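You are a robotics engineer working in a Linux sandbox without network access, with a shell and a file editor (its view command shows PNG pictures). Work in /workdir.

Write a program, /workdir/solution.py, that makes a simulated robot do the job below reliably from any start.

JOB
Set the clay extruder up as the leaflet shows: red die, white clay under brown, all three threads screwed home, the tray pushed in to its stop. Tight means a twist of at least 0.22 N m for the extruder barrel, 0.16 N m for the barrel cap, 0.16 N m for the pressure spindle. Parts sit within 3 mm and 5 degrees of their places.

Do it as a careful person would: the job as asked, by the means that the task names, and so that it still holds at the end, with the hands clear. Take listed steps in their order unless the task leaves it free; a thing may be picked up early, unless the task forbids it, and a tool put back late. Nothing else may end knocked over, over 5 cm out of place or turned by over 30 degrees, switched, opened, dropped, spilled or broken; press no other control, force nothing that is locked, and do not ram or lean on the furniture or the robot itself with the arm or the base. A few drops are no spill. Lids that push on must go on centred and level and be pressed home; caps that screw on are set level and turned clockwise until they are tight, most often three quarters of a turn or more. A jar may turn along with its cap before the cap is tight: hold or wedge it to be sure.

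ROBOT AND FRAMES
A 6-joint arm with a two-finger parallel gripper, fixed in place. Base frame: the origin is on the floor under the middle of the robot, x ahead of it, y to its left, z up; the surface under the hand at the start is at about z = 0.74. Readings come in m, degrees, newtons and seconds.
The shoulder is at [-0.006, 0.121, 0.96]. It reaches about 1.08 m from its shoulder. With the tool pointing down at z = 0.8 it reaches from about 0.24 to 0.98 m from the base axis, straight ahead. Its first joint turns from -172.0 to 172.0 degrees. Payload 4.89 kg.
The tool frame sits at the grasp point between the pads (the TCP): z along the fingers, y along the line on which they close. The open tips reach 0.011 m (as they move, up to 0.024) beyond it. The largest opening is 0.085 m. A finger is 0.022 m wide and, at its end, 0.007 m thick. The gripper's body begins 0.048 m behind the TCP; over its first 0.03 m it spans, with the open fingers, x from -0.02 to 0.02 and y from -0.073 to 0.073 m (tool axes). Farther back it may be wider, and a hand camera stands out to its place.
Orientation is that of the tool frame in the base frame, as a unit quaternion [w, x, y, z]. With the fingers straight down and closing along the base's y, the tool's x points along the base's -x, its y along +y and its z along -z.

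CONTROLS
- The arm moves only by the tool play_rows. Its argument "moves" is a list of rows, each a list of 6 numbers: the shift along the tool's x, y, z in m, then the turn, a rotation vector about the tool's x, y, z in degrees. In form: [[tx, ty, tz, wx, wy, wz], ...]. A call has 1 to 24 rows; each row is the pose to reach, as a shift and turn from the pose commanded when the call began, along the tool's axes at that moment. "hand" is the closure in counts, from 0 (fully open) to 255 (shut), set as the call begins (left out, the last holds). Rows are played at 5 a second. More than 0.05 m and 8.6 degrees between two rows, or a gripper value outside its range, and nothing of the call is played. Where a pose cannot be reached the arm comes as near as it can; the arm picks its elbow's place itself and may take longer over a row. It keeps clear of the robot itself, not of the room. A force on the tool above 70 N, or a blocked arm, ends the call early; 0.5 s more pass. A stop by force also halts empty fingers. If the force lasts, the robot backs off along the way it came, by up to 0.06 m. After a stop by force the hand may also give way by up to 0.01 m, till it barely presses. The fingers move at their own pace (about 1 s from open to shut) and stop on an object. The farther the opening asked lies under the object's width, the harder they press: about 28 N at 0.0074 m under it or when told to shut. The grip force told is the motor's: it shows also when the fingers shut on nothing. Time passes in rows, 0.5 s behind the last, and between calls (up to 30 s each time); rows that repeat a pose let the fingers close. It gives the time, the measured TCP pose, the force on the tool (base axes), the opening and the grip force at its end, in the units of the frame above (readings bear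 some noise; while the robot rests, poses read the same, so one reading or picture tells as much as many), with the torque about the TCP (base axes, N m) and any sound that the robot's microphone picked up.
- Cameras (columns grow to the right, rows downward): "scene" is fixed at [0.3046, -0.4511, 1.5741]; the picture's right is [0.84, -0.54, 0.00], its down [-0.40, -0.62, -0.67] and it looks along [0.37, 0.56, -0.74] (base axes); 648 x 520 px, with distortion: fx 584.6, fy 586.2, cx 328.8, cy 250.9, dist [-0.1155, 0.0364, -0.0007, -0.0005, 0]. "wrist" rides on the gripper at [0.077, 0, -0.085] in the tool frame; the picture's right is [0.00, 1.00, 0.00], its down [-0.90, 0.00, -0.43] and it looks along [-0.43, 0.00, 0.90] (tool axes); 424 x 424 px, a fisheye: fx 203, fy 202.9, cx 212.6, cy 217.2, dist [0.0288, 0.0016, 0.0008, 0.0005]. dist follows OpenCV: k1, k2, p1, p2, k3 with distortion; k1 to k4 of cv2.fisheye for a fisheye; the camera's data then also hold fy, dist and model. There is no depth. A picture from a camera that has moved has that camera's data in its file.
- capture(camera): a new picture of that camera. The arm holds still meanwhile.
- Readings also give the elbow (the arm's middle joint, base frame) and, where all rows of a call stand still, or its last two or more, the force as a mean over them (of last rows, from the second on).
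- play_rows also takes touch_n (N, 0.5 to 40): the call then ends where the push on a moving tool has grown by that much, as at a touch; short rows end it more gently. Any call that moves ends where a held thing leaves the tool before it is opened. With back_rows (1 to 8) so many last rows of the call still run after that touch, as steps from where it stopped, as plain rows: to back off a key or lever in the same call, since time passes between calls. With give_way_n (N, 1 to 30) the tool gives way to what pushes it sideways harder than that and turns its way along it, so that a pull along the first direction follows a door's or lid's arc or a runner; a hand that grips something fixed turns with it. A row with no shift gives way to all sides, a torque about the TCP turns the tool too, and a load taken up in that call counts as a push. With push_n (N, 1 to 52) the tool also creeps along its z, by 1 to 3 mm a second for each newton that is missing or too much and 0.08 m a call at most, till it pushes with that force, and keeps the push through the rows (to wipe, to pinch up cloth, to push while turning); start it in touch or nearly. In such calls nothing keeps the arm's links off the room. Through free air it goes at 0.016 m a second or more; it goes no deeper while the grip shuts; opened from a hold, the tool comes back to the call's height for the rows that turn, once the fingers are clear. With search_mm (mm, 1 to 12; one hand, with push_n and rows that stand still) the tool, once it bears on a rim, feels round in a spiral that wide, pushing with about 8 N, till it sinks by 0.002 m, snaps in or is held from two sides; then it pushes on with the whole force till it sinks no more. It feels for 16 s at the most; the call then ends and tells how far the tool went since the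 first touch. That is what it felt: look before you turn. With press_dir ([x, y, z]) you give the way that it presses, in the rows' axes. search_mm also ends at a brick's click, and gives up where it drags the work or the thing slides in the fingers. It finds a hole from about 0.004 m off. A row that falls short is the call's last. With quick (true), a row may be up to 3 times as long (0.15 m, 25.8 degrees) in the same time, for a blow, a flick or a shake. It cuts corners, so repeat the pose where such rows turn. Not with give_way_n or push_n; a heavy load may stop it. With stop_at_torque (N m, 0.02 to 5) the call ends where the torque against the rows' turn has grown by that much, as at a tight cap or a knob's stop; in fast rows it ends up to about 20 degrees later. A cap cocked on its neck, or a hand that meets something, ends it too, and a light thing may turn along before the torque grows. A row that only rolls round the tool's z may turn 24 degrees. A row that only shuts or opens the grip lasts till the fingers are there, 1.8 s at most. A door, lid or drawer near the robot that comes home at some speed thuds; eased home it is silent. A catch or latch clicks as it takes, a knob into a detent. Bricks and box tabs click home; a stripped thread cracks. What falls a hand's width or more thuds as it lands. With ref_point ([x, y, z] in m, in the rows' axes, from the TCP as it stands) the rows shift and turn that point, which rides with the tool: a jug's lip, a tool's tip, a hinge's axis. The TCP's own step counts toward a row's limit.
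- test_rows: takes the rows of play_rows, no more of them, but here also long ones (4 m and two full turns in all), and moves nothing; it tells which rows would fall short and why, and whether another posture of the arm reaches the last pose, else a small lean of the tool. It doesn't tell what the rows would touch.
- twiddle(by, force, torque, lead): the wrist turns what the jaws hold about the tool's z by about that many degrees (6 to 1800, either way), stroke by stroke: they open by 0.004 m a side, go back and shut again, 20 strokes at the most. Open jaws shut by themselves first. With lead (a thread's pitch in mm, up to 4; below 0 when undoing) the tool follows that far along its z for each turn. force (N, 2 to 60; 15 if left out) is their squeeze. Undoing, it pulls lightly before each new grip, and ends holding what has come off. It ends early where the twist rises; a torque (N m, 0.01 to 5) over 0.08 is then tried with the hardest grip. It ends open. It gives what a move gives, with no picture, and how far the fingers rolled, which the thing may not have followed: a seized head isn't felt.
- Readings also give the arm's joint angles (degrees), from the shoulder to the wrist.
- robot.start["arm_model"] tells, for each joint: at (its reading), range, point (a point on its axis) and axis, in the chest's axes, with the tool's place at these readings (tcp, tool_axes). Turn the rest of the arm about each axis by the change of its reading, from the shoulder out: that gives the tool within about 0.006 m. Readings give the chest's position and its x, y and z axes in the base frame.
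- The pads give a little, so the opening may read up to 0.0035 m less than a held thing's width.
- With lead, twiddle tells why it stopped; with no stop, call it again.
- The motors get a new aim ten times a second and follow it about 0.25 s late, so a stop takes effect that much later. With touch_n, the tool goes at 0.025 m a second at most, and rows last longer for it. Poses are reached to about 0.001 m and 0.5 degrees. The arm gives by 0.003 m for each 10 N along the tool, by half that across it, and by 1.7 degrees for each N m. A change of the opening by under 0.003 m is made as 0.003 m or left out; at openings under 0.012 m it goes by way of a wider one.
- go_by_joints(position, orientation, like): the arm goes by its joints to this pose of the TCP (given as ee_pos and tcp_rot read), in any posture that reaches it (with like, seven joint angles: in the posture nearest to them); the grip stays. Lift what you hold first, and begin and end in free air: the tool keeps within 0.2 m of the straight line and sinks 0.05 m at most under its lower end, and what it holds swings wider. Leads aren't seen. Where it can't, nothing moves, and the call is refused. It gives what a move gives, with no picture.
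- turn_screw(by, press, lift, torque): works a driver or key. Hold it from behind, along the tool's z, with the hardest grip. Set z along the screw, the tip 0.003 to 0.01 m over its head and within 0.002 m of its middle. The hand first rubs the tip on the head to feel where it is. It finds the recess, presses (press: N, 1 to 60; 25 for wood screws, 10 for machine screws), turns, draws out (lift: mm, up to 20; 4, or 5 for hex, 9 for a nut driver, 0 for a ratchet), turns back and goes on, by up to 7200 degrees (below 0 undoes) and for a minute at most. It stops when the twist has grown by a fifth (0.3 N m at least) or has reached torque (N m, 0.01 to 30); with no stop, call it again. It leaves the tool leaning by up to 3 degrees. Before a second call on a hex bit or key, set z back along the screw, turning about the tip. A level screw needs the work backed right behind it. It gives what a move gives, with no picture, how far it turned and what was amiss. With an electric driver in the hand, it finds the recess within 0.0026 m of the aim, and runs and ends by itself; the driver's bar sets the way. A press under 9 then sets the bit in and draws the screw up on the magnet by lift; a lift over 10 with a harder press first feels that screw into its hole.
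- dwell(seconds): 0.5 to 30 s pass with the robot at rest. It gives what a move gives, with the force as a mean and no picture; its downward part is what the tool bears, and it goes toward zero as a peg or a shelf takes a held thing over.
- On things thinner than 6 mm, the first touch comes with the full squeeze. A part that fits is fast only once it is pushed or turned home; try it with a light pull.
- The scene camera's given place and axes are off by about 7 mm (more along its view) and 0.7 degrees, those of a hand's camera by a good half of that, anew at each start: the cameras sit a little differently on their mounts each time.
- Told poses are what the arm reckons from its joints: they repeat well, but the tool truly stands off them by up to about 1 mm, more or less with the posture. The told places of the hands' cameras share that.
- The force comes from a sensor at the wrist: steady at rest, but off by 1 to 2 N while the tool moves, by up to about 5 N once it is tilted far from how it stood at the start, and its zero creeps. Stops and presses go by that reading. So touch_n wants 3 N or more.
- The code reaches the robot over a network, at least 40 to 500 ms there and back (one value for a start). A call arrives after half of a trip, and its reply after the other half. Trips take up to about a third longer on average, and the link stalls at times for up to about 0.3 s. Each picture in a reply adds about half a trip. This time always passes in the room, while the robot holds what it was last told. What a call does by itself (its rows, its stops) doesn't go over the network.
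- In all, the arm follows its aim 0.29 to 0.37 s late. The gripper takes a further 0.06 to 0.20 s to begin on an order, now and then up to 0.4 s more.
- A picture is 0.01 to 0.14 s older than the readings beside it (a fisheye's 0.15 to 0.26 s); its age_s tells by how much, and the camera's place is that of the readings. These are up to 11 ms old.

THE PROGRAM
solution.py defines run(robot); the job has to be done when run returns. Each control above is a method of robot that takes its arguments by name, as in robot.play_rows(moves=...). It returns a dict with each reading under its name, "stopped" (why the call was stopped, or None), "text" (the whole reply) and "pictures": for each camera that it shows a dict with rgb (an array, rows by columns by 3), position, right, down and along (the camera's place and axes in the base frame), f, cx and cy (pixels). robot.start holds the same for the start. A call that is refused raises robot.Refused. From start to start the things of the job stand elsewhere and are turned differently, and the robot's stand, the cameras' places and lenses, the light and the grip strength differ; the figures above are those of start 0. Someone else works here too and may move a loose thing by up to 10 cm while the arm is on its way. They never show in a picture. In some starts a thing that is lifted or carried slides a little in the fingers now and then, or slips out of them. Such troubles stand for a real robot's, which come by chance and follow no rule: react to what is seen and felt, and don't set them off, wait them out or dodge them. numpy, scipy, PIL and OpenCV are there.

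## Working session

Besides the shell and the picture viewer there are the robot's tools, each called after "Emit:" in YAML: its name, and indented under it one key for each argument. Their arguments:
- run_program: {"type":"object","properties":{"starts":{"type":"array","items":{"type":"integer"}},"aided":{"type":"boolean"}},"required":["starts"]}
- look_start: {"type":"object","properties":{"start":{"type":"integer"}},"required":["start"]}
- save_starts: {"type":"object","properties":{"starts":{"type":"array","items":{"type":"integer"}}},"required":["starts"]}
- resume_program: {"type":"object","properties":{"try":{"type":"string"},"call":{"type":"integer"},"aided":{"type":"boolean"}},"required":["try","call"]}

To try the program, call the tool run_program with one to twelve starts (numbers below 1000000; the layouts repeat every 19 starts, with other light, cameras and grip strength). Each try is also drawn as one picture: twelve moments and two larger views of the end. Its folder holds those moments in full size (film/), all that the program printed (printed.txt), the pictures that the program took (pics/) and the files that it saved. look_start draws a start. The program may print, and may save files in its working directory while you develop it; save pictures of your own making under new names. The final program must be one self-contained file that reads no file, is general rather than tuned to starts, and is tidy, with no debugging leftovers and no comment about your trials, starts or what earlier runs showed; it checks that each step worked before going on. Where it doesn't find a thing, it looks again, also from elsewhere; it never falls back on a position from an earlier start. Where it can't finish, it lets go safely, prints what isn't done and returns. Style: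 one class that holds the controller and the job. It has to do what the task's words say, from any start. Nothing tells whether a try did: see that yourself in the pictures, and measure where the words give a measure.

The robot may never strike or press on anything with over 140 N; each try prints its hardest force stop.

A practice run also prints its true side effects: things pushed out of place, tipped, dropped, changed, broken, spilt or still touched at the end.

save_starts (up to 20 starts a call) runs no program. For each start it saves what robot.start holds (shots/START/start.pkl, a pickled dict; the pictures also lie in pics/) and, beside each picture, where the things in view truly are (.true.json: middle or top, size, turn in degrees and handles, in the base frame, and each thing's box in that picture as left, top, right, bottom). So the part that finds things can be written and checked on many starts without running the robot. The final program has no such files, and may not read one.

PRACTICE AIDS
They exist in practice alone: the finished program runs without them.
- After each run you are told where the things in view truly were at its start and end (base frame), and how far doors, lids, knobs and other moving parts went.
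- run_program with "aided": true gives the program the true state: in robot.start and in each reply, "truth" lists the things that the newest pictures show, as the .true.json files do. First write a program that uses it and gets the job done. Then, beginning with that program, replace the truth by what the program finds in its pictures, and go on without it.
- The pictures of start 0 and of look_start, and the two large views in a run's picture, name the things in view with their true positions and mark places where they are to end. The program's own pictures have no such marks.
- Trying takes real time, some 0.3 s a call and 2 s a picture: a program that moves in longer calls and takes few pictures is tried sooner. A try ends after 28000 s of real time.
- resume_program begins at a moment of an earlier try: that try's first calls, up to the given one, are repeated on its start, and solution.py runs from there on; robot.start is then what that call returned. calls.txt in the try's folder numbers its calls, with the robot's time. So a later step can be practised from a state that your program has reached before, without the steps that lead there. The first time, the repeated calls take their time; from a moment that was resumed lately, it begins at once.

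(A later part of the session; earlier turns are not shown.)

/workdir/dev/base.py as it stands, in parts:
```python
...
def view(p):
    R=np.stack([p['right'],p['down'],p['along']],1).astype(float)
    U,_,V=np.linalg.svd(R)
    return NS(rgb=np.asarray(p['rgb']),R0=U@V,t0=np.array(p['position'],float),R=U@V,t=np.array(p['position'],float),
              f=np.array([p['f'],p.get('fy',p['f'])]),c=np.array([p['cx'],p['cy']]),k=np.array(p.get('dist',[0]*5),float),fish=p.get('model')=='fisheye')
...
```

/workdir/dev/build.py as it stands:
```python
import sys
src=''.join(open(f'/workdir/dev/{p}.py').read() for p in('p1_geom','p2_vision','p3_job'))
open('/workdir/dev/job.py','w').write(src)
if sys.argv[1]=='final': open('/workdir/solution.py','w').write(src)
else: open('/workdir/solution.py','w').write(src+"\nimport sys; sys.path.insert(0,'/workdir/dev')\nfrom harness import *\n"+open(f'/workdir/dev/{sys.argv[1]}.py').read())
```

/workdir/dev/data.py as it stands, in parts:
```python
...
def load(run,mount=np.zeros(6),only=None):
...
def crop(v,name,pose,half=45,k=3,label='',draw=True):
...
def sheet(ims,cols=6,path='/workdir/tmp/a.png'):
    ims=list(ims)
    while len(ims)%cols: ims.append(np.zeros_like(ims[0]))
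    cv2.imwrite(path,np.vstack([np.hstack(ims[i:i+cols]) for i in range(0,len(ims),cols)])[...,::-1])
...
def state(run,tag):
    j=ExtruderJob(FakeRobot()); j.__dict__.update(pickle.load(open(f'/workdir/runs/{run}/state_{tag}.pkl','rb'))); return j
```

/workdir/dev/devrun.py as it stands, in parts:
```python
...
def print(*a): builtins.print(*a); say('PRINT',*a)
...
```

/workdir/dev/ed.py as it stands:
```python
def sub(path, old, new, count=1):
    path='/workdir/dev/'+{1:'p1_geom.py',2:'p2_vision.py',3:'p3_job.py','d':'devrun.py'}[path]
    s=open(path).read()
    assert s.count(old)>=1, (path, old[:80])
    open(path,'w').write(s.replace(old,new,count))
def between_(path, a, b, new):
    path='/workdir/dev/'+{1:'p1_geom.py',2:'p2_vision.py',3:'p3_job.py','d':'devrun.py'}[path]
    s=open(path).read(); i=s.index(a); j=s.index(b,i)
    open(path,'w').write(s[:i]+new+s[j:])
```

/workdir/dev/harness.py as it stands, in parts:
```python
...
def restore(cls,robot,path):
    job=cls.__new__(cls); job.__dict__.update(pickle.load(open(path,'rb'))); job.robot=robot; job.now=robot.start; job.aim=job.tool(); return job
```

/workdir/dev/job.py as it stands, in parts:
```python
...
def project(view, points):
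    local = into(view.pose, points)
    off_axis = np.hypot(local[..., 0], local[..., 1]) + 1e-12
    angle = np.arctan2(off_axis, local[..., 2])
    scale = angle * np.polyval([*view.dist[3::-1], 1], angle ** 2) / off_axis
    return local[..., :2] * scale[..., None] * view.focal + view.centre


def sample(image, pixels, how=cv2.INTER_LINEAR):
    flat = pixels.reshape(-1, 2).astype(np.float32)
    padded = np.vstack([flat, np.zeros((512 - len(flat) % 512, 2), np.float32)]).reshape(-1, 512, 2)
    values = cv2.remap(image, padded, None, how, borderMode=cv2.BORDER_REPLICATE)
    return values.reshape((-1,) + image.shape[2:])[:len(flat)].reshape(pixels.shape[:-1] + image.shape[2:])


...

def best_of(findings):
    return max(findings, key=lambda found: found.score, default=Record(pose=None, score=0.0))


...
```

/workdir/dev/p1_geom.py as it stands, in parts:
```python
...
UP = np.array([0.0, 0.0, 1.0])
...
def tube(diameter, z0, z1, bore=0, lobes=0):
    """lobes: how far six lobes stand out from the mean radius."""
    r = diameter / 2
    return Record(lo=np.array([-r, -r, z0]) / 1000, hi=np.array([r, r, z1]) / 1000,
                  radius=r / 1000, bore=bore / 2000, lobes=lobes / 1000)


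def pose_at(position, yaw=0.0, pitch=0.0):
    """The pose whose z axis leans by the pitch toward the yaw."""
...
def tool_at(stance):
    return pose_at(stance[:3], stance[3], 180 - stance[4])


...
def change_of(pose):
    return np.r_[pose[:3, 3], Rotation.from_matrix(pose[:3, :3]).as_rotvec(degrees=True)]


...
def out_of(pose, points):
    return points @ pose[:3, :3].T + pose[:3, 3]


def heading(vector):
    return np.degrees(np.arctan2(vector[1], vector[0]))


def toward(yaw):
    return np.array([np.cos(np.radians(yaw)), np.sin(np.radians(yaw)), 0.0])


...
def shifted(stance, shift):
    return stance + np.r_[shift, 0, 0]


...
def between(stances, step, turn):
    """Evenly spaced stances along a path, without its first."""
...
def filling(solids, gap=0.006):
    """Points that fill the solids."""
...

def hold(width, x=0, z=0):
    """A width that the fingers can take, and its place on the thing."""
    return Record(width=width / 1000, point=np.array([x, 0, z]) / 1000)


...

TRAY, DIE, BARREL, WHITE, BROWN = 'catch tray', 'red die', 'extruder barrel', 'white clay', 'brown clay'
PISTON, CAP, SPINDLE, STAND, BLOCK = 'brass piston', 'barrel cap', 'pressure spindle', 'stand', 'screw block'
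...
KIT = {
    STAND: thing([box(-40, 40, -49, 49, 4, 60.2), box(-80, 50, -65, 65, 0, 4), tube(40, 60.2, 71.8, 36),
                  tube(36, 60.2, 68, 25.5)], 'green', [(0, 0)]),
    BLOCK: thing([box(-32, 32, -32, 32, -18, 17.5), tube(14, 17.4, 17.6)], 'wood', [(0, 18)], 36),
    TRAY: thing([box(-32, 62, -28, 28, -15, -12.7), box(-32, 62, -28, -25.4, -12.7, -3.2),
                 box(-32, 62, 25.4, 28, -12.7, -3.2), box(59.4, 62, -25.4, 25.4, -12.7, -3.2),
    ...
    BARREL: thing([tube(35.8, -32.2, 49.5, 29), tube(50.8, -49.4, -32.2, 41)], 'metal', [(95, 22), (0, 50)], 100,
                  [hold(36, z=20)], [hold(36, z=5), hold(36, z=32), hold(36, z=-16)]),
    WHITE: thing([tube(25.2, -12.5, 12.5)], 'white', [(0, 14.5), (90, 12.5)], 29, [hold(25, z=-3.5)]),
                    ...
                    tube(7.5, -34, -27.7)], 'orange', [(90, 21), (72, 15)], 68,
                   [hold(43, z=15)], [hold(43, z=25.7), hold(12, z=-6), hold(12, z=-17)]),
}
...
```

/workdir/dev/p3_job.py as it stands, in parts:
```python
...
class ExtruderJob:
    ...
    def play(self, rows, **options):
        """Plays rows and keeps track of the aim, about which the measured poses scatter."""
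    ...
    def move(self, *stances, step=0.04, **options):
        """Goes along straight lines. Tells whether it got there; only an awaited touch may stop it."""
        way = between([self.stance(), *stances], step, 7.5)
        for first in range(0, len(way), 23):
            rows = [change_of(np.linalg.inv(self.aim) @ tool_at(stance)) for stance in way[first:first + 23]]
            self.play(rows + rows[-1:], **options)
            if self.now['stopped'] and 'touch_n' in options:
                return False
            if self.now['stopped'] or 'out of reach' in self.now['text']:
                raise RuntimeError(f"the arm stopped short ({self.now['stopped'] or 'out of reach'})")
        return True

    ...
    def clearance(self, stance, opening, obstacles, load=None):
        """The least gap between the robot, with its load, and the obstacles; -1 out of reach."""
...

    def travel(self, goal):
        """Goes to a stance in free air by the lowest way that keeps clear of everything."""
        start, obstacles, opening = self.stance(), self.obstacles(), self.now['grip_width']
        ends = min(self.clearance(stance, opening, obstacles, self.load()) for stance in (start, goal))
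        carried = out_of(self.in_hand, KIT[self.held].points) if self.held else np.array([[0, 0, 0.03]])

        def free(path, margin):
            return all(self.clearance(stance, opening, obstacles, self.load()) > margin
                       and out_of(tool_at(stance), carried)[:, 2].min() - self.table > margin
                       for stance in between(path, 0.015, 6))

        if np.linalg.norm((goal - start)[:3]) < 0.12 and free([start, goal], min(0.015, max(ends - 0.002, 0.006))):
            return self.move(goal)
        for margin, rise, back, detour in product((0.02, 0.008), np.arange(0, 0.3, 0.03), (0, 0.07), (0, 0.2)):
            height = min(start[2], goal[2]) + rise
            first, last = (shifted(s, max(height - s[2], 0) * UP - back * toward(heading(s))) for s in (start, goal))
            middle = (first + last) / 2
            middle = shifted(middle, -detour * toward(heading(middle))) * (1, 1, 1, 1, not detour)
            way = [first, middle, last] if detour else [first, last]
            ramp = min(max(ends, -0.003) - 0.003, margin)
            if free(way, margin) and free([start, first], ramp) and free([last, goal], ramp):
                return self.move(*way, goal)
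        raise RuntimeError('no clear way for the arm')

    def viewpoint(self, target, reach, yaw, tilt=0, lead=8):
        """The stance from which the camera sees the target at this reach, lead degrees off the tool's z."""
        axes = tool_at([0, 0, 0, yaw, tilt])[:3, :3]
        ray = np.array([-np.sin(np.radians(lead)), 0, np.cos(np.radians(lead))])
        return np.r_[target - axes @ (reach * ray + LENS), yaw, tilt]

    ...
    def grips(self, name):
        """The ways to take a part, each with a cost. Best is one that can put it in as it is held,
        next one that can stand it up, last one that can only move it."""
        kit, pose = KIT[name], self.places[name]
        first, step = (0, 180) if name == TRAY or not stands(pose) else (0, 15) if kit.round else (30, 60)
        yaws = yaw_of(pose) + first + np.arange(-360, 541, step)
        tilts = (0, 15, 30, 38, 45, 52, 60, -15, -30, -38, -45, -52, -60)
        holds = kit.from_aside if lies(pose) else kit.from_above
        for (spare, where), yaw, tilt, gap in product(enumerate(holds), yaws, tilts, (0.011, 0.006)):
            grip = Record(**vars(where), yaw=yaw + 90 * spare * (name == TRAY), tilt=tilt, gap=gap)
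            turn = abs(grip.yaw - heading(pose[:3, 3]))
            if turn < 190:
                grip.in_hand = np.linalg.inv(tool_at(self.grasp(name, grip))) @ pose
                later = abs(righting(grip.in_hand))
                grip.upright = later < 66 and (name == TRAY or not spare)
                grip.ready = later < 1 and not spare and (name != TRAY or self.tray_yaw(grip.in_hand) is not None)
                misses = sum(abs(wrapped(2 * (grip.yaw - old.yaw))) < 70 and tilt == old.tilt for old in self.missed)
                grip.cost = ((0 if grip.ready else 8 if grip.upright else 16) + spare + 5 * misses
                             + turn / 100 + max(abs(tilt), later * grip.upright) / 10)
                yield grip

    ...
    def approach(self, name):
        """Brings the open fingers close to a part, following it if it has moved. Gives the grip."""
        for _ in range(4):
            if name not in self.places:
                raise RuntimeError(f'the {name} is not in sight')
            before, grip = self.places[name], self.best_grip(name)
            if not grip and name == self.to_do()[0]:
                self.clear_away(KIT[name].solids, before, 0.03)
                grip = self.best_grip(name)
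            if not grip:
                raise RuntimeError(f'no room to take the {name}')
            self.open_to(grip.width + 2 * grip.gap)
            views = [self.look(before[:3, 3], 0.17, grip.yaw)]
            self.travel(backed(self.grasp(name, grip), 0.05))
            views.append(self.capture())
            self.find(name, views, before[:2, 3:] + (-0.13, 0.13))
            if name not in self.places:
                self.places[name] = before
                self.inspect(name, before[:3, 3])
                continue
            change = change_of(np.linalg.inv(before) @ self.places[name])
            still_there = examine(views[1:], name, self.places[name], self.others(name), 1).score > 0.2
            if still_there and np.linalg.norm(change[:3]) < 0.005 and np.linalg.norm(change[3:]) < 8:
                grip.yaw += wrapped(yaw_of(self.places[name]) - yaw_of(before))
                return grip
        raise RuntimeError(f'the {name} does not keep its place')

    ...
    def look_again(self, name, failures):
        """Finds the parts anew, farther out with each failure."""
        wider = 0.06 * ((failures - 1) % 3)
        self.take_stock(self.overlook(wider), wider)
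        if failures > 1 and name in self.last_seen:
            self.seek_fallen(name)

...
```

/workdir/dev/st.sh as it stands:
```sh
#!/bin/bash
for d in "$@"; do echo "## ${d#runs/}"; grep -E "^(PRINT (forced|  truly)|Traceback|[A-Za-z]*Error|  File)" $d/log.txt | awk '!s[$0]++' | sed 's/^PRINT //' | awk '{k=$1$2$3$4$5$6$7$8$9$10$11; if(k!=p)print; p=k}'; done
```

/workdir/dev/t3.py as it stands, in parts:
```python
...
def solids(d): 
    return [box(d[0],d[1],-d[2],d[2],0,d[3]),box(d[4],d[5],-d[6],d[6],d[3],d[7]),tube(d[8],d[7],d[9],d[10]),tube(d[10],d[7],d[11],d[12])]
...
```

Emit:
run_program:
  starts: [70,73,74,67,57,58]
  aided: true

```text
start 70: the program ran to its end; ended at 1079 s after 479 calls; force stops 0; side effects: extruder cap is still touched; picture: runs/026_start70/film.png
truly, at the start (base frame, m): star die middle [0.693, 0.204, 0.762], turned -118.0 degrees; white clay roll middle [0.635, -0.145, 0.754], turned -99.0 degrees; brown clay roll middle [0.527, -0.05, 0.754], turned -121.0 degrees; brass piston middle [0.848, 0.107, 0.748], turned -110.0 degrees; catch tray middle [0.864, 0.389, 0.755], turned -14.0 degrees; extruder barrel middle [0.705, 0.347, 0.762], turned -147.0 degrees; barrel cap middle [0.814, 0.017, 0.75], turned 119.0 degrees; pressure spindle middle [0.592, -0.024, 0.761], turned -14.0 degrees; square die middle [0.636, 0.234, 0.762], turned -118.0 degrees; coil die middle [0.75, 0.174, 0.762], turned -118.0 degrees; die board middle [0.693, 0.204, 0.749], turned -118.0 degrees
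truly, at the end (base frame, m): brass piston middle [0.665, 0.075, 0.884], turned -108.0 degrees; catch tray middle [0.654, 0.075, 0.76], turned -90.0 degrees; extruder barrel middle [0.665, 0.075, 0.853], turned -135.0 degrees; barrel cap middle [0.654, 0.079, 0.922], turned 178.0 degrees; pressure spindle middle [0.592, -0.024, 0.761], turned -14.0 degrees; coil die middle [0.75, 0.175, 0.762], turned -118.0 degrees; die board middle [0.693, 0.204, 0.749], turned -118.0 degrees; square die middle [0.614, 0.226, 0.759], turned -124.0 degrees; screw block middle [0.81, -0.095, 0.758], turned -90.0 degrees; extruder leaflet middle [0.98, 0.061, 0.873], turned -89.0 degrees; roof beam middle [0.632, 0.477, 0.759], turned 0.0 degrees
Trouble with the catch tray: let fall on purpose
Trouble with the red die: the red die is not in sight
Trouble with the red die: the fingers did not close on the red die
Trouble with the red die: let fall on purpose
Trouble with the extruder barrel: let fall on purpose
Trouble with the white clay: let fall on purpose
Trouble with the brown clay: let fall on purpose
Trouble with the barrel cap: let fall on purpose
Trouble with the barrel cap: the barrel cap binds on its thread
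Trouble with the barrel cap: row 1 steps farther than a row can; nothing moved
Trouble with the barrel cap: row 1 steps farther than a row can; nothing moved
Trouble with the barrel cap: row 1 steps farther than a row can; nothing moved
Trouble with the barrel cap: row 1 steps farther than a row can; nothing moved
Trouble with the barrel cap: row 1 steps farther than a row can; nothing moved
Trouble with the barrel cap: row 1 steps farther than a row can; nothing moved
Trouble with the barrel cap: row 1 steps farther than a row can; nothing moved
Not done: barrel cap, pressure spindle, last check

start 73: the program ran to its end; ended at 830 s after 265 calls; force stops 0; side effects: none; picture: runs/026_start73/film.png
truly, at the start (base frame, m): star die middle [0.71, 0.14, 0.762], turned -90.0 degrees; white clay roll middle [0.651, -0.156, 0.754], turned -64.0 degrees; brown clay roll middle [0.602, -0.154, 0.754], turned 6.0 degrees; brass piston middle [0.538, 0.063, 0.748], turned 6.0 degrees; catch tray middle [0.777, 0.034, 0.755], turned 134.0 degrees; extruder barrel middle [0.652, 0.228, 0.762], turned 89.0 degrees; barrel cap middle [0.809, -0.353, 0.75], turned -134.0 degrees; pressure spindle middle [0.631, 0.058, 0.757], turned 149.0 degrees
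truly, at the end (base frame, m): star die middle [0.71, 0.14, 0.762], turned -90.0 degrees; white clay roll middle [0.651, -0.156, 0.754], turned -64.0 degrees; brown clay roll middle [0.602, -0.154, 0.754], turned 6.0 degrees; brass piston middle [0.538, 0.063, 0.748], turned 6.0 degrees; catch tray middle [0.752, 0.01, 0.783], turned 94.0 degrees; extruder barrel middle [0.652, 0.228, 0.762], turned 89.0 degrees; barrel cap middle [0.809, -0.353, 0.75], turned -134.0 degrees; pressure spindle middle [0.631, 0.058, 0.757], turned 149.0 degrees; extruder leaflet middle [0.978, 0.029, 0.873], turned -94.0 degrees; screw block middle [0.81, -0.195, 0.758], turned -90.0 degrees; coil die middle [0.774, 0.14, 0.762], turned -90.0 degrees; die board middle [0.71, 0.14, 0.749], turned -90.0 degrees; square die middle [0.646, 0.14, 0.762], turned -90.0 degrees
Trouble with the catch tray: let fall on purpose
Trouble with the catch tray: the catch tray is not in sight
Trouble with the catch tray: the catch tray is not in sight
Trouble with the catch tray: the catch tray is not in sight
Trouble with the catch tray: the catch tray is not in sight
Trouble with the catch tray: the catch tray is not in sight
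Trouble with the catch tray: the catch tray is not in sight
Trouble with the catch tray: the catch tray is not in sight
Trouble with the catch tray: the catch tray is not in sight
Not done: catch tray, red die, extruder barrel, white clay, brown clay, brass piston, barrel cap, pressure spindle, last check

start 74: the program ran to its end; ended at 1620 s after 541 calls; force stops 0; side effects: extruder cap was dropped, not set down; extruder screw was dropped, not set down; extruder barrel was dropped, not set down; picture: runs/026_start74/film.png
truly, at the start (base frame, m): star die middle [0.674, 0.14, 0.762], turned -88.0 degrees; white clay roll middle [0.757, -0.264, 0.754], turned -163.0 degrees; brown clay roll middle [0.536, 0.15, 0.754], turned -47.0 degrees; brass piston middle [0.64, -0.189, 0.748], turned 128.0 degrees; catch tray middle [0.639, 0.229, 0.755], turned -87.0 degrees; extruder barrel middle [0.76, -0.007, 0.762], turned -97.0 degrees; barrel cap middle [0.37, -0.109, 0.75], turned 42.0 degrees; pressure spindle middle [0.642, -0.279, 0.761], turned 39.0 degrees; square die middle [0.61, 0.138, 0.762], turned -88.0 degrees; roof beam middle [0.582, 0.377, 0.759], turned 0.0 degrees; die board middle [0.674, 0.14, 0.749], turned -88.0 degrees; coil die middle [0.738, 0.142, 0.762], turned -88.0 degrees; roof beam middle [0.582, 0.415, 0.759], turned 0.0 degrees; ribbed drying board middle [0.582, 0.415, 0.747], turned -90.0 degrees; roof beam middle [0.582, 0.453, 0.759], turned 0.0 degrees; flat roof middle [0.705, 0.415, 0.75], turned -90.0 degrees
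truly, at the end (base frame, m): catch tray middle [0.604, -0.024, 0.76], turned -90.0 degrees; extruder barrel middle [0.615, -0.025, 0.853], turned -65.0 degrees; barrel cap middle [0.615, -0.025, 0.901], turned -91.0 degrees; pressure spindle middle [0.615, -0.025, 0.927], turned -65.0 degrees; square die middle [0.61, 0.138, 0.762], turned -88.0 degrees; die board middle [0.674, 0.14, 0.749], turned -88.0 degrees
Trouble with the catch tray: let fall on purpose
Trouble with the red die: let fall on purpose
Trouble with the extruder barrel: let fall on purpose
Trouble with the white clay: let fall on purpose
Trouble with the brown clay: let fall on purpose
Trouble with the brass piston: the brass piston slipped out of the fingers
Trouble with the barrel cap: let fall on purpose
Trouble with the pressure spindle: let fall on purpose
Trouble with the pressure spindle: the pressure spindle slipped out of the fingers
The extruder is set up.

start 67: the program ran to its end; ended at 957 s after 343 calls; force stops 0; side effects: none; picture: runs/026_start67/film.png
truly, at the start (base frame, m): star die middle [0.809, 0.201, 0.762], turned -88.0 degrees; white clay roll middle [0.788, 0.126, 0.754], turned 71.0 degrees; brown clay roll middle [0.818, -0.081, 0.754], turned -169.0 degrees; brass piston middle [0.931, -0.036, 0.748], turned -18.0 degrees; catch tray middle [0.589, 0.318, 0.755], turned 134.0 degrees; extruder barrel middle [0.912, 0.328, 0.762], turned 42.0 degrees; barrel cap middle [0.581, -0.089, 0.75], turned -5.0 degrees; pressure spindle middle [0.879, 0.062, 0.761], turned 147.0 degrees
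truly, at the end (base frame, m): star die middle [0.737, 0.017, 0.753], turned 142.0 degrees; white clay roll middle [0.788, 0.126, 0.754], turned 71.0 degrees; brown clay roll middle [0.818, -0.081, 0.754], turned -169.0 degrees; brass piston middle [0.931, -0.036, 0.748], turned -18.0 degrees; catch tray middle [0.754, 0.025, 0.76], turned -90.0 degrees; extruder barrel middle [0.912, 0.328, 0.762], turned 42.0 degrees; barrel cap middle [0.581, -0.089, 0.75], turned -5.0 degrees; pressure spindle middle [0.879, 0.062, 0.761], turned 147.0 degrees; screw block middle [0.91, -0.145, 0.758], turned -90.0 degrees; extruder leaflet middle [1.074, -0.008, 0.873], turned -88.0 degrees; square die middle [0.745, 0.199, 0.762], turned -88.0 degrees; coil die middle [0.873, 0.204, 0.762], turned -88.0 degrees; die board middle [0.809, 0.201, 0.749], turned -88.0 degrees
Trouble with the catch tray: the catch tray slipped out of the fingers
Trouble with the catch tray: let fall on purpose
Trouble with the red die: let fall on purpose
Trouble with the red die: the red die slipped out of the fingers
Trouble with the red die: the red die is not in sight
Trouble with the red die: the red die is not in sight
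Trouble with the red die: the red die is not in sight
Trouble with the red die: the red die is not in sight
Trouble with the red die: the red die is not in sight
Trouble with the red die: the red die is not in sight
Trouble with the red die: the red die is not in sight
Not done: red die, extruder barrel, white clay, brown clay, brass piston, barrel cap, pressure spindle, last check

start 57: the program ran to its end; ended at 1905 s after 626 calls; force stops 0; side effects: none; picture: runs/026_start57/film.png
truly, at the start (base frame, m): star die middle [0.632, 0.142, 0.762], turned -84.0 degrees; white clay roll middle [0.775, 0.05, 0.754], turned 10.0 degrees; brown clay roll middle [0.818, 0.125, 0.754], turned 77.0 degrees; brass piston middle [0.844, -0.252, 0.748], turned 148.0 degrees; catch tray middle [0.637, 0.318, 0.755], turned -160.0 degrees; extruder barrel middle [0.849, 0.313, 0.762], turned -156.0 degrees; barrel cap middle [0.613, -0.156, 0.75], turned 177.0 degrees; pressure spindle middle [0.694, -0.11, 0.761], turned 1.0 degrees; screw block middle [0.81, -0.145, 0.758], turned -90.0 degrees; square die middle [0.568, 0.135, 0.762], turned -84.0 degrees; die board middle [0.632, 0.142, 0.749], turned -84.0 degrees
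truly, at the end (base frame, m): catch tray middle [0.654, 0.025, 0.76], turned -90.0 degrees; extruder barrel middle [0.665, 0.025, 0.853], turned -123.0 degrees; barrel cap middle [0.665, 0.025, 0.901], turned -12.0 degrees; pressure spindle middle [0.665, 0.025, 0.927], turned 57.0 degrees; square die middle [0.568, 0.135, 0.762], turned -84.0 degrees; die board middle [0.632, 0.142, 0.749], turned -84.0 degrees; coil die middle [0.695, 0.149, 0.762], turned -84.0 degrees
Trouble with the catch tray: let fall on purpose
Trouble with the red die: let fall on purpose
Trouble with the extruder barrel: let fall on purpose
Trouble with the extruder barrel: the extruder barrel slipped out of the fingers
Trouble with the extruder barrel: the extruder barrel does not keep its place
Trouble with the brown clay: let fall on purpose
Trouble with the brass piston: let fall on purpose
Trouble with the barrel cap: let fall on purpose
Trouble with the pressure spindle: let fall on purpose
Trouble with the pressure spindle: the pressure spindle is not in sight
Trouble with the pressure spindle: the pressure spindle slipped out of the fingers
Trouble with the pressure spindle: the pressure spindle slipped out of the fingers
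The extruder is set up.

start 58: the program ran to its end; ended at 692 s after 272 calls; force stops 0; side effects: none; picture: runs/026_start58/film.png
truly, at the start (base frame, m): star die middle [0.649, 0.201, 0.762], turned -98.0 degrees; white clay roll middle [0.687, 0.082, 0.754], turned 163.0 degrees; brown clay roll middle [0.392, -0.023, 0.754], turned -178.0 degrees; brass piston middle [0.501, -0.217, 0.748], turned -30.0 degrees; catch tray middle [0.417, 0.263, 0.755], turned 152.0 degrees; extruder barrel middle [0.747, 0.322, 0.762], turned 153.0 degrees; barrel cap middle [0.6, -0.111, 0.75], turned -7.0 degrees; pressure spindle middle [0.655, 0.068, 0.755], turned -126.0 degrees; roof beam middle [0.532, 0.465, 0.759], turned 0.0 degrees; roof beam middle [0.532, 0.427, 0.759], turned 0.0 degrees; roof beam middle [0.532, 0.503, 0.759], turned 0.0 degrees; ribbed drying board middle [0.532, 0.465, 0.747], turned -90.0 degrees
truly, at the end (base frame, m): star die middle [0.515, 0.031, 0.791], turned -100.0 degrees; white clay roll middle [0.687, 0.082, 0.754], turned 163.0 degrees; brown clay roll middle [0.392, -0.023, 0.754], turned -178.0 degrees; brass piston middle [0.501, -0.217, 0.748], turned -30.0 degrees; catch tray middle [0.554, 0.025, 0.76], turned -90.0 degrees; extruder barrel middle [0.747, 0.322, 0.762], turned 153.0 degrees; barrel cap middle [0.6, -0.111, 0.75], turned -7.0 degrees; pressure spindle middle [0.655, 0.068, 0.755], turned -126.0 degrees; screw block middle [0.71, -0.145, 0.758], turned -90.0 degrees; square die middle [0.586, 0.21, 0.762], turned -98.0 degrees; die board middle [0.649, 0.201, 0.749], turned -98.0 degrees; coil die middle [0.713, 0.193, 0.762], turned -98.0 degrees; extruder leaflet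 middle [0.878, 0.035, 0.873], turned -92.0 degrees
Trouble with the catch tray: let fall on purpose
Trouble with the red die: let fall on purpose
Trouble with the red die: the red die is not in sight
Trouble with the red die: no room to take the red die
Trouble with the red die: no room to take the red die
Trouble with the red die: no room to take the red die
Trouble with the red die: no room to take the red die
Trouble with the red die: no room to take the red die
Trouble with the red die: no room to take the red die
Trouble with the red die: no room to take the red die
Not done: red die, extruder barrel, white clay, brown clay, brass piston, barrel cap, pressure spindle, last check
```

```bash
cd /workdir; dev/st.sh runs/026_*; grep -n "" runs/026_start70/log.txt | sed -n '/forced drop barrel cap/,$p' | grep -vE "capture|find (screw|pressure)" | cut -c1-230 | tail -32
```

```text
## 026_start57
forced drop catch tray [-248.9   79.8   80. ]
  truly catch tray [-255.8   90.5   14.8] tilt 0 found True err [-0.2  0.5  0.2] ang 0
forced drop red die [-71.3  11.   93.6]
  truly red die [-108.8    9.5    3.8] tilt 180 found True err [-0.6  0.3  0.7] ang 180
forced drop extruder barrel [ 21.  173.4 109.7]
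  truly extruder barrel [  8.2 258.5  21.8] tilt 95 found True err [-0.8 -0.2  0.2] ang 127
  truly extruder barrel [  2.2 275.5  21.8] tilt 95 found True err [-0.3  0.6 -0.7] ang 125
forced drop brown clay [106.7  92.7 124.4]
  truly brown clay [95.2 93.5 13.8] tilt 0 found True err [-0.1  0.1  0.7] ang 0
forced drop brass piston [  10.4 -115.1  133.2]
  truly brass piston [  4.3 -98.5   7.8] tilt 0 found True err [-0.9  0.6  0.7] ang 0
forced drop barrel cap [-98.9 -96.  117.6]
  truly barrel cap [-98.7 -95.5   9.8] tilt 0 found True err [-0.4  0.9  0.2] ang 0
forced drop pressure spindle [  76.5 -157.7   92.2]
  truly pressure spindle [ 104.3 -159.5   31.8] tilt 29 found False 
  truly pressure spindle [ 104.3 -159.5   31.8] tilt 29 found True err [-1.9  1.6 -0.1] ang 55
  truly pressure spindle [ 104.3 -157.5   31.8] tilt 29 found True err [-1.3  1.2  0. ] ang 53
  truly pressure spindle [ 101.3 -132.5   20.8] tilt 90 found True err [-0.7  0.1  0.4] ang 179
## 026_start58
forced drop catch tray [-127.8   22.5   80. ]
  truly catch tray [-118.4   18.2   18.8] tilt 3 found True err [-2.1 -0.1 -0.4] ang 3
forced drop red die [-123.3   41.4   87. ]
  truly red die [-48.4   6.1  51.8] tilt 105 found False 
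  truly red die [-48.4   6.1  51.8] tilt 105 found True err [ 1.9 -1.1 -3.8] ang 100
## 026_start67
forced drop catch tray [-134.3   46.2   56.1]
  truly catch tray [-126.1   47.1   18.1] tilt 3 found True err [ 0.6 -0.3  1.9] ang 3
forced drop red die [-106.2   35.9   90.5]
  truly red die [-100.    19.2    4.1] tilt 180 found True err [ 0.2 -0.6  0.4] ang 180
  truly red die [-28.   -7.8  13.1] tilt 0 found False 
## 026_start70
forced drop catch tray [ 60.5 176.3 108.8]
  truly catch tray [-17.8 115.4  31.1] tilt 18 found True err [  0.   -6.1 -14.1] ang 18
forced drop red die [-196.    33.7   74.9]
  truly red die [-194.7   29.2    4.1] tilt 0 found True err [-0.8 -0.8 -0.6] ang 0
forced drop extruder barrel [  2.  179.6 132.3]
  truly extruder barrel [ 43.1 254.4  22.1] tilt 95 found True err [ 0.   0.1 -0.1] ang 97
forced drop white clay [ -94.7 -176.1   83.5]
  truly white clay [-102.5 -256.7   13.1] tilt 90 found True err [-0.   0.5 -0.6] ang 85
forced drop brown clay [-115.2  -44.   154.8]
  truly brown clay [-108.7  -38.7   14.1] tilt 0 found True err [-1.1 -0.6  0.4] ang 0
forced drop barrel cap [ 44.4 -17.  192.3]
  truly barrel cap [125.3  19.5  10.1] tilt 180 found True err [-0.8 -0.5 -0.1] ang 180
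  truly barrel cap [ -4.7   0.4 173.1] tilt 180 found True err [ 2.   0.6 -6.7] ang 148
## 026_start73
forced drop catch tray [ 86.7  58.6 110.5]
  truly catch tray [86.5 34.8 42.4] tilt 39 found False 
  truly catch tray [86.5 34.8 42.4] tilt 39 found True err [-23.2  -0.5 -15.6] ang 39
## 026_start74
forced drop catch tray [-54.6 212.8  79.5]
  truly catch tray [-48.9 218.1  15.1] tilt 0 found True err [ 0.1  1.2 -0.1] ang 0
forced drop red die [ 26.4 150.4  74.3]
  truly red die [ 26.1 150.1  14.1] tilt 0 found True err [0.2 1.2 0.7] ang 0
forced drop extruder barrel [ 41.7   1.4 159.6]
  truly extruder barrel [173.1   8.1  22.1] tilt 95 found True err [ 0.3  1.3 -0.1] ang 89
forced drop white clay [-143.7  -39.2  159.2]
  truly white clay [-148.9 -141.9   13.1] tilt 90 found True err [-0.5  0.4 -0.6] ang 91
forced drop brown clay [-121.6  103.8  109.3]
  truly brown clay [-155.9  145.1   14.1] tilt 180 found True err [0.2 1.  0.4] ang 180
  truly brass piston [ -45.9 -146.9    8.1] tilt 0 found True err [-0.8  0.7  0.4] ang 0
forced drop barrel cap [-110.8   -7.8  174. ]
  truly barrel cap [-129.9   23.1   10.1] tilt 0 found True err [-0.1  1.  -0.1] ang 0
forced drop pressure spindle [ 14.3 -85.1 150.5]
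  truly pressure spindle [ -27.9 -185.9   15.1] tilt 72 found True err [ 0.2  0.7 -0.1] ang 135
  truly pressure spindle [ 144.1 -168.9   42.1] tilt 5 found True err [-1.3  3.2 -0.2] ang 5
678:450 play 12  t 1014.3 [0.7582, 0.0741, 0.9307] j6 -4.9 F [0.9, 0.5, 0.0] [-0.07, 0.13, 0.0] w 0.0851 0.0
680:452 play 4  t 1016.1 [0.6932, 0.1346, 0.9612] j6 0.1 F [0.0, 0.2, -0.6] [-0.01, 0.01, 0.0] w 0.0851 0.0
682:454 play 4  t 1017.9 [0.6378, 0.0745, 0.9319] j6 -6.0 F [1.1, 0.6, 0.0] [-0.07, 0.17, 0.0] w 0.0851 0.0
684:456 play 4  t 1019.7 [0.6932, 0.0148, 0.9603] j6 -10.9 F [-0.3, 0.6, 0.3] [-0.07, -0.04, -0.01] w 0.0851 0.1
686:PRINT   truly barrel cap [ -4.7   0.4 173.1] tilt 180 found True err [ 2.   0.6 -6.7] ang 148
687:===== barrel cap
688:== state barrelcap after call 457
689:-- take barrel cap
690:  grip barrel cap [ 0.  0. -7.] width 0.047 yaw 24.5 tilt 15 gap 0.011 upright 1 ready 0 cost 9.88
691:458 play 2 {'hand': 48} t 1038.1 [0.6932, 0.015, 0.9604] j6 -10.9 F [-0.4, 0.8, 0.5] [-0.11, -0.06, -0.01] w 0.0692 0.1 mean force: [-0.2, 0.64, 0.38]
692:459 play 5  t 1040.1 [0.7319, 0.1077, 0.9911] j6 -26.7 F [0.1, 0.3, 0.9] [-0.04, 0.01, -0.01] w 0.0692 0.1
694:461 play 4  t 1041.9 [0.6491, 0.0695, 0.9693] j6 -33.7 F [0.7, 0.1, 1.1] [0.0, 0.16, 0.02] w 0.0692 0.1
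696:  find barrel cap True [0.51] [ -5.9   0.4 171.1] -153 33 err [-1.2  0.1 -1.9] ang 147
697:  still 0.61
698:  grip barrel cap [ 0.  0. -7.] width 0.047 yaw 26.7 tilt 15 gap 0.011 upright 1 ready 0 cost 10
699:463 play 2 {'hand': 48} t 1044.2 [0.6491, 0.0695, 0.9691] j6 -33.7 F [0.6, 0.5, 1.0] [-0.04, 0.15, 0.01] w 0.0692 0.0 mean force: [0.56, 0.31, 0.99]
700:464 play 4  t 1045.7 [0.7277, 0.11, 0.9956] j6 -28.9 F [0.7, -0.1, 0.3] [0.03, 0.09, -0.01] w 0.0692 0.0
702:466 play 4  t 1047.5 [0.6455, 0.0688, 0.9743] j6 -36.1 F [0.5, 0.4, 0.4] [-0.02, 0.12, 0.01] w 0.0692 0.0
704:  find barrel cap True [0.53] [ -5.9   0.3 171.7] -154 31 err [-1.2 -0.1 -1.3] ang 149
705:  still 0.59
706:468 play 2  t 1049.7 [0.6465, 0.0694, 0.9692] j6 -35.0 F [0.0, 0.5, 1.1] [-0.07, 0.06, 0.0] w 0.0692 0.1
707:469 play 3 {'touch_n': 6} t 1052.5 [0.6568, 0.0744, 0.9266] j6 -34.2 F [0.7, 0.0, 0.8] [0.02, 0.15, 0.03] w 0.0692 0.1
708:470 play 2 {'hand': 159} t 1054.2 [0.6568, 0.0744, 0.9268] j6 -34.2 F [0.7, 0.0, 1.0] [0.01, 0.13, 0.03] w 0.046 20.0 mean force: [0.67, 0.1, 0.9]
709:471 twid 0 {'by': -1800, 'force': 28, 'torque': 0.6, 'lead': -2.0} t 1078.1 [0.651, 0.0767, 0.9382] j6 -153.9 F [0.4, 0.2, -0.7] [0.0, 0.07, 0.01] w 0.0464 17.4 fingers rolled: -300.0 strokes: 3 stopped: it has come off its th
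710:PRINT Trouble with the barrel cap: row 1 steps farther than a row can; nothing moved
711:PRINT Trouble with the barrel cap: row 1 steps farther than a row can; nothing moved
712:PRINT Trouble with the barrel cap: row 1 steps farther than a row can; nothing moved
713:PRINT Trouble with the barrel cap: row 1 steps farther than a row can; nothing moved
714:PRINT Trouble with the barrel cap: row 1 steps farther than a row can; nothing moved
715:PRINT Trouble with the barrel cap: row 1 steps farther than a row can; nothing moved
716:PRINT Trouble with the barrel cap: row 1 steps farther than a row can; nothing moved
717:PRINT Not done: barrel cap, pressure spindle, last check
```

```bash
cd /workdir; export OMP_NUM_THREADS=1; grep -n "" runs/026_start70/log.txt | sed -n '/forced drop barrel cap/,/binds/p' | grep -E "capture|cap|search|stop_at" | cut -c1-250 | tail -16; cat > dev/t37.py <<'E'
from data import *
import re
ims=[]
for run in ('026_start70','026_start74','023_start37'):
    j=state(run,'barrelcap'); L=open(f'/workdir/runs/{run}/log.txt').read().split('\n')
    idx=[i for i,l in enumerate(L) if l.startswith('  find barrel cap True') and 'capture' in L[i-1]]
    for i in idx[:2]:
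        ns=[int(l.split()[0]) for l in L[i-4:i] if 'capture' in l]
        V,T=load(run,j.mount,ns); t=T['barrel cap']; P=pose_at(t['centre'])
        ims+=[crop(v,CAP,P,45,3,f"{run[-2:]} {v.n} {t['tilt']}",False) for v in V]
sheet(ims,5)
E
python3 dev/t37.py
```

```text
632:PRINT   truly barrel cap [125.3  19.5  10.1] tilt 180 found True err [-0.8 -0.5 -0.1] ang 180
633:===== barrel cap
634:== state barrelcap after call 418
635:-- take barrel cap
636:  grip barrel cap [ 0.  0. -7.] width 0.047 yaw -15 tilt 0 gap 0.011 upright 1 ready 1 cost 0.218
639:421 capture
641:423 capture
642:  find barrel cap True [0.68] [125.   19.1  10. ] 0 0 err [-0.3 -0.4 -0.1] ang 180
650:430 capture
651:  load barrel cap 0.0 0.32 at [ -0.6   0.  197.4] err [ 0.  -0.3  0.3] ang 180
653:432 play 4 {'push_n': 8, 'search_mm': 5, 'press_dir': [0.0018080506254175021, 0.003568099906797403, 0.9999919997759905]} t 981.5 [0.6606, 0.0721, 0.9066] j6 -132.2 F [13.2, 1.1, 4.2] [-0.02, -0.07, -0.1] w 0.046 19.9 mean force: [0.77, 0.61, 6.17
654:433 capture
655:  load barrel cap 0.0 0.1 at [ -4.1  -2.4 152.1] err [  0.6  -0.7 -21. ] ang 179
656:  lowered barrel cap off [ -4.1  -2.4 -14.9]
657:434 play 11 {'push_n': 6, 'stop_at_torque': 0.2} t 983.0 [0.6601, 0.0741, 0.9049] j6 -114.8 F [3.8, 1.3, 0.4] [-0.2, 0.05, 0.0] w 0.046 19.9 stopped in row 4: the torque grew by the amount asked; the commanded pose is now the measured one
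658:PRINT Trouble with the barrel cap: the barrel cap binds on its thread
```

View /workdir/tmp/a.png

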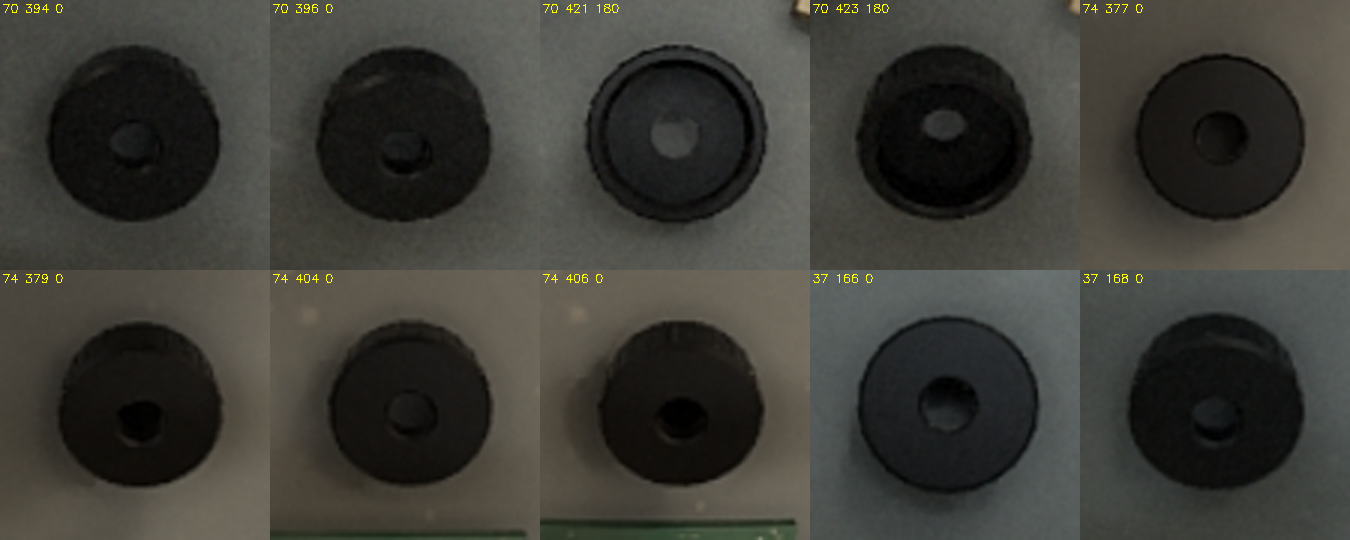

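```bash
cd /workdir/dev; export OMP_NUM_THREADS=1; python3 - <<'E'
from ed import *
between_(1,"def hold(","TRAY, DIE, BARREL",'''def hold(width, x=0, z=0, firm=True):
    """A width that the fingers can take, its place on the thing, and whether the thing can be stood up so."""
    return Record(width=width / 1000, point=np.array([x, 0, z]) / 1000, firm=firm)


def thing(solids, colour, rests, length=0, from_above=(), from_aside=()):
    """rests: the (pitch, height of the middle) at which it can lie; length: along its axis;
    from_above, from_aside: its holds when it stands and when it lies, the best first."""
    return Record(solids=solids, points=filling(solids), colour=colour, length=length / 1000,
                  round=bool(solids[0].radius and not solids[0].lobes), from_above=from_above,
                  from_aside=from_aside or [hold(1000 * each.width, z=z) for each in from_above[:1] for z in (0, 7, -7)],
                  rests=[(pitch, z / 1000) for pitch, z in rests])


''')
sub(1,"[hold(36, z=5), hold(36, z=32), hold(36, z=-16)]","[hold(36, z=5), hold(36, z=32, firm=False), hold(36, z=-16, firm=False)]")
sub(1,"hold(12, z=-6), hold(12, z=-17)]","hold(12, z=-6, firm=False), hold(12, z=-17, firm=False)]")
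sub(3,"later < 66 and (name == TRAY or not spare)","later < 66 and grip.firm")
sub(3,'''        way = between([self.stance(), *stances], step, 7.5)
''','''        askew = change_of(np.linalg.inv(self.aim) @ tool_at(self.stance()))
        if np.linalg.norm(askew[3:]) > 1:
            self.play(np.linspace(0 * askew, askew, 12)[1:])
        way = between([self.stance(), *stances], step, 7.5)
''')
between_(3,"    def travel(self, goal):","    def viewpoint(",'''    def ways(self, start, goal):
        """Ways between two stances at several heights, straight and roundabout."""
        for rise, back in product(np.arange(0, 0.3, 0.03), (0, 0.07)):
            height = min(start[2], goal[2]) + rise
            first, last = (shifted(s, max(height - s[2], 0) * UP - back * toward(heading(s))) for s in (start, goal))
            middle, across = (first + last) / 2, toward(heading(last - first) + 90)
            yield [first, last]
            yield [first, shifted(middle, -0.2 * toward(heading(middle))) * (1, 1, 1, 1, 0), last]
            for aside in (0.06, -0.06, 0.12, -0.12, 0.2, -0.2) if self.held else ():
                yield [first, shifted(middle, aside * across), last]

    def travel(self, goal):
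        """Goes to a stance in free air by a short, clear way that takes a load round things rather than over them."""
        start, obstacles, opening = self.stance(), self.obstacles(), self.now['grip_width']
        ends = min(self.clearance(stance, opening, obstacles, self.load()) for stance in (start, goal))
        carried = out_of(self.in_hand, KIT[self.held].points) if self.held else np.array([[0, 0, 0.03]])
        below, spread = KDTree(obstacles[:, :2]), 0.6 * np.ptp(carried, axis=0).max()

        def free(path, margin):
            return all(self.clearance(stance, opening, obstacles, self.load()) > margin
                       and out_of(tool_at(stance), carried)[:, 2].min() - self.table > margin
                       for stance in between(path, 0.015, 6))

        def cost(way):
            steps = np.array(between([start, *way, goal], 0.005, 360)).reshape(-1, 5)
            return len(steps) + 4 * (below.query(steps[:, :2])[0] < spread).sum()

        if np.linalg.norm((goal - start)[:3]) < 0.12 and free([start, goal], min(0.015, max(ends - 0.002, 0.006))):
            return self.move(goal)
        for margin, way in product((0.02, 0.008), sorted(self.ways(start, goal), key=cost)):
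            ramp = min(max(ends, -0.003) - 0.003, margin)
            if free(way, margin) and free([start, way[0]], ramp) and free([way[-1], goal], ramp):
                return self.move(*way, goal)
        raise RuntimeError('no clear way for the arm')

''')
sub(2,'''def best_of(''','''def table_shows_in(view, cap):
    """How much lighter the cap's hole shows at the level of its foot than the cap does. Seen at a slant,
    the hole is there only if the cap is upside down."""
    hole, body = (sample(view.tint, project(view, cap[:3, 3] + filling([tube(size, -8, -8)], 0.002)))[:, 0]
                  for size in (4, 34))
    return np.median(hole) - np.median(body)


def best_of(''')
sub(3,'''            change = change_of(np.linalg.inv(before) @ self.places[name])
''','''            if name == CAP and name in self.handled and grip.ready and table_shows_in(views[1], self.places[name]) > 0.3:
                self.places[name] = pose_at(self.places[name][:3, 3], 0, 180)
            change = change_of(np.linalg.inv(before) @ self.places[name])
''')
E
python3 build.py e6; cd ..; cat > dev/t37.py <<'E'
from data import *
import re
for d in sorted(glob.glob('/workdir/runs/02[1-6]*')):
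    run=d.split('/')[-1]
    try: j=state(run,'barrelcap')
    except Exception: continue
    L=open(f'/workdir/runs/{run}/log.txt').read().split('\n')
    for i,l in enumerate(L):
        m=re.match(r'  find barrel cap True \[([^]]*)\] \[([^]]*)\] (\S+) 0 .* ang (\d+)',l)
        if m and 'capture' in L[i-1] and L[i+1].startswith('  still'):
            V,T=load(run,j.mount,[int(L[i-1].split()[0])]); P=pose_at(out_of(j.places[STAND],np.array(m[2].split(),float)/1000))
            print(m[4],round(float(table_shows_in(V[0],P)),2),end=' | ')
E
python3 dev/t37.py
```

```text
0 0.04 | 0 0.04 | 0 0.07 | 0 -0.05 | 0 -0.04 | 0 -0.06 | 0 -0.02 | 0 -0.03 | 0 0.04 | 0 -0.02 | 0 -0.05 | 0 0.04 | 0 -0.02 | 0 -0.03 | 0 -0.08 | 0 -0.01 | 0 0.08 | 0 0.04 | 0 -0.04 | 0 0.03 | 0 0.08 | 0 -0.05 | 0 0.01 | 0 0.0 | 0 -0.01 | 0 0.06 | 0 -0.01 | 0 0.01 | 0 -0.05 | 180 1.13 | 0 0.09 | 0 0.06 | 
```

```bash
cd /workdir/dev; python3 - <<'E'
from ed import *
sub(3,"name == CAP and name in self.handled and grip.ready and table_shows_in(views[1], self.places[name]) > 0.3","name == CAP and grip.ready and table_shows_in(views[1], self.places[name]) > 0.45")
E
echo "dict(each=1,lag=1,bare=0,rate={})" > stress.txt; python3 build.py e6
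cat > resume.txt <<'E'
j=restore(ExtruderJob,r,'/workdir/runs/026_start70/state_barrelcap.pkl'); j.places.pop(CAP,None); j.held=None; j.missed=[]; j.look_again(CAP,1); j.run()
E
cd ..
```

```text
(no output)
```

Emit:
resume_program:
  try: "026_start70"
  call: 418
  aided: true

```text
start 70: the program crashed; ended at 947 s after 13 calls; force stops 0; side effects: none; picture: runs/027_start70/film.png
truly, at the start (base frame, m): star die middle [0.693, 0.204, 0.762], turned -118.0 degrees; white clay roll middle [0.635, -0.145, 0.754], turned -99.0 degrees; brown clay roll middle [0.527, -0.05, 0.754], turned -121.0 degrees; brass piston middle [0.848, 0.107, 0.748], turned -110.0 degrees; catch tray middle [0.864, 0.389, 0.755], turned -14.0 degrees; extruder barrel middle [0.705, 0.347, 0.762], turned -147.0 degrees; barrel cap middle [0.814, 0.017, 0.75], turned 119.0 degrees; pressure spindle middle [0.592, -0.024, 0.761], turned -14.0 degrees; square die middle [0.636, 0.234, 0.762], turned -118.0 degrees; coil die middle [0.75, 0.174, 0.762], turned -118.0 degrees; die board middle [0.693, 0.204, 0.749], turned -118.0 degrees
truly, at the end (base frame, m): catch tray middle [0.654, 0.075, 0.76], turned -90.0 degrees; extruder barrel middle [0.665, 0.075, 0.853], turned -135.0 degrees; barrel cap middle [0.79, 0.094, 0.75], turned 112.0 degrees; pressure spindle middle [0.592, -0.024, 0.761], turned -14.0 degrees; square die middle [0.614, 0.226, 0.759], turned -124.0 degrees; roof beam middle [0.632, 0.477, 0.759], turned 0.0 degrees; die board middle [0.693, 0.204, 0.749], turned -118.0 degrees; roof beam middle [0.632, 0.515, 0.759], turned 0.0 degrees; ribbed drying board middle [0.632, 0.515, 0.747], turned -90.0 degrees; roof beam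 middle [0.632, 0.553, 0.759], turned 0.0 degrees; flat roof middle [0.755, 0.515, 0.75], turned -90.0 degrees; clay cactus middle [0.835, 0.52, 0.774], turned -90.0 degrees; dome oven middle [0.785, 0.635, 0.76], turned -90.0 degrees
Traceback (most recent call last):
  File "<string>", line 47, in run
  File "<string>", line 1, in <module>
  File "<string>", line 22, in g
  File "solution.py", line 1234, in look_again
    self.take_stock(self.overlook(wider), wider)
    ~~~~~~~~~~~~~~~^^^^^^^^^^^^^^^^^^^^^^^^^^^^^
  File "<string>", line 21, in g
  File "<string>", line 30, in <lambda>
KeyError: 'fit'
```

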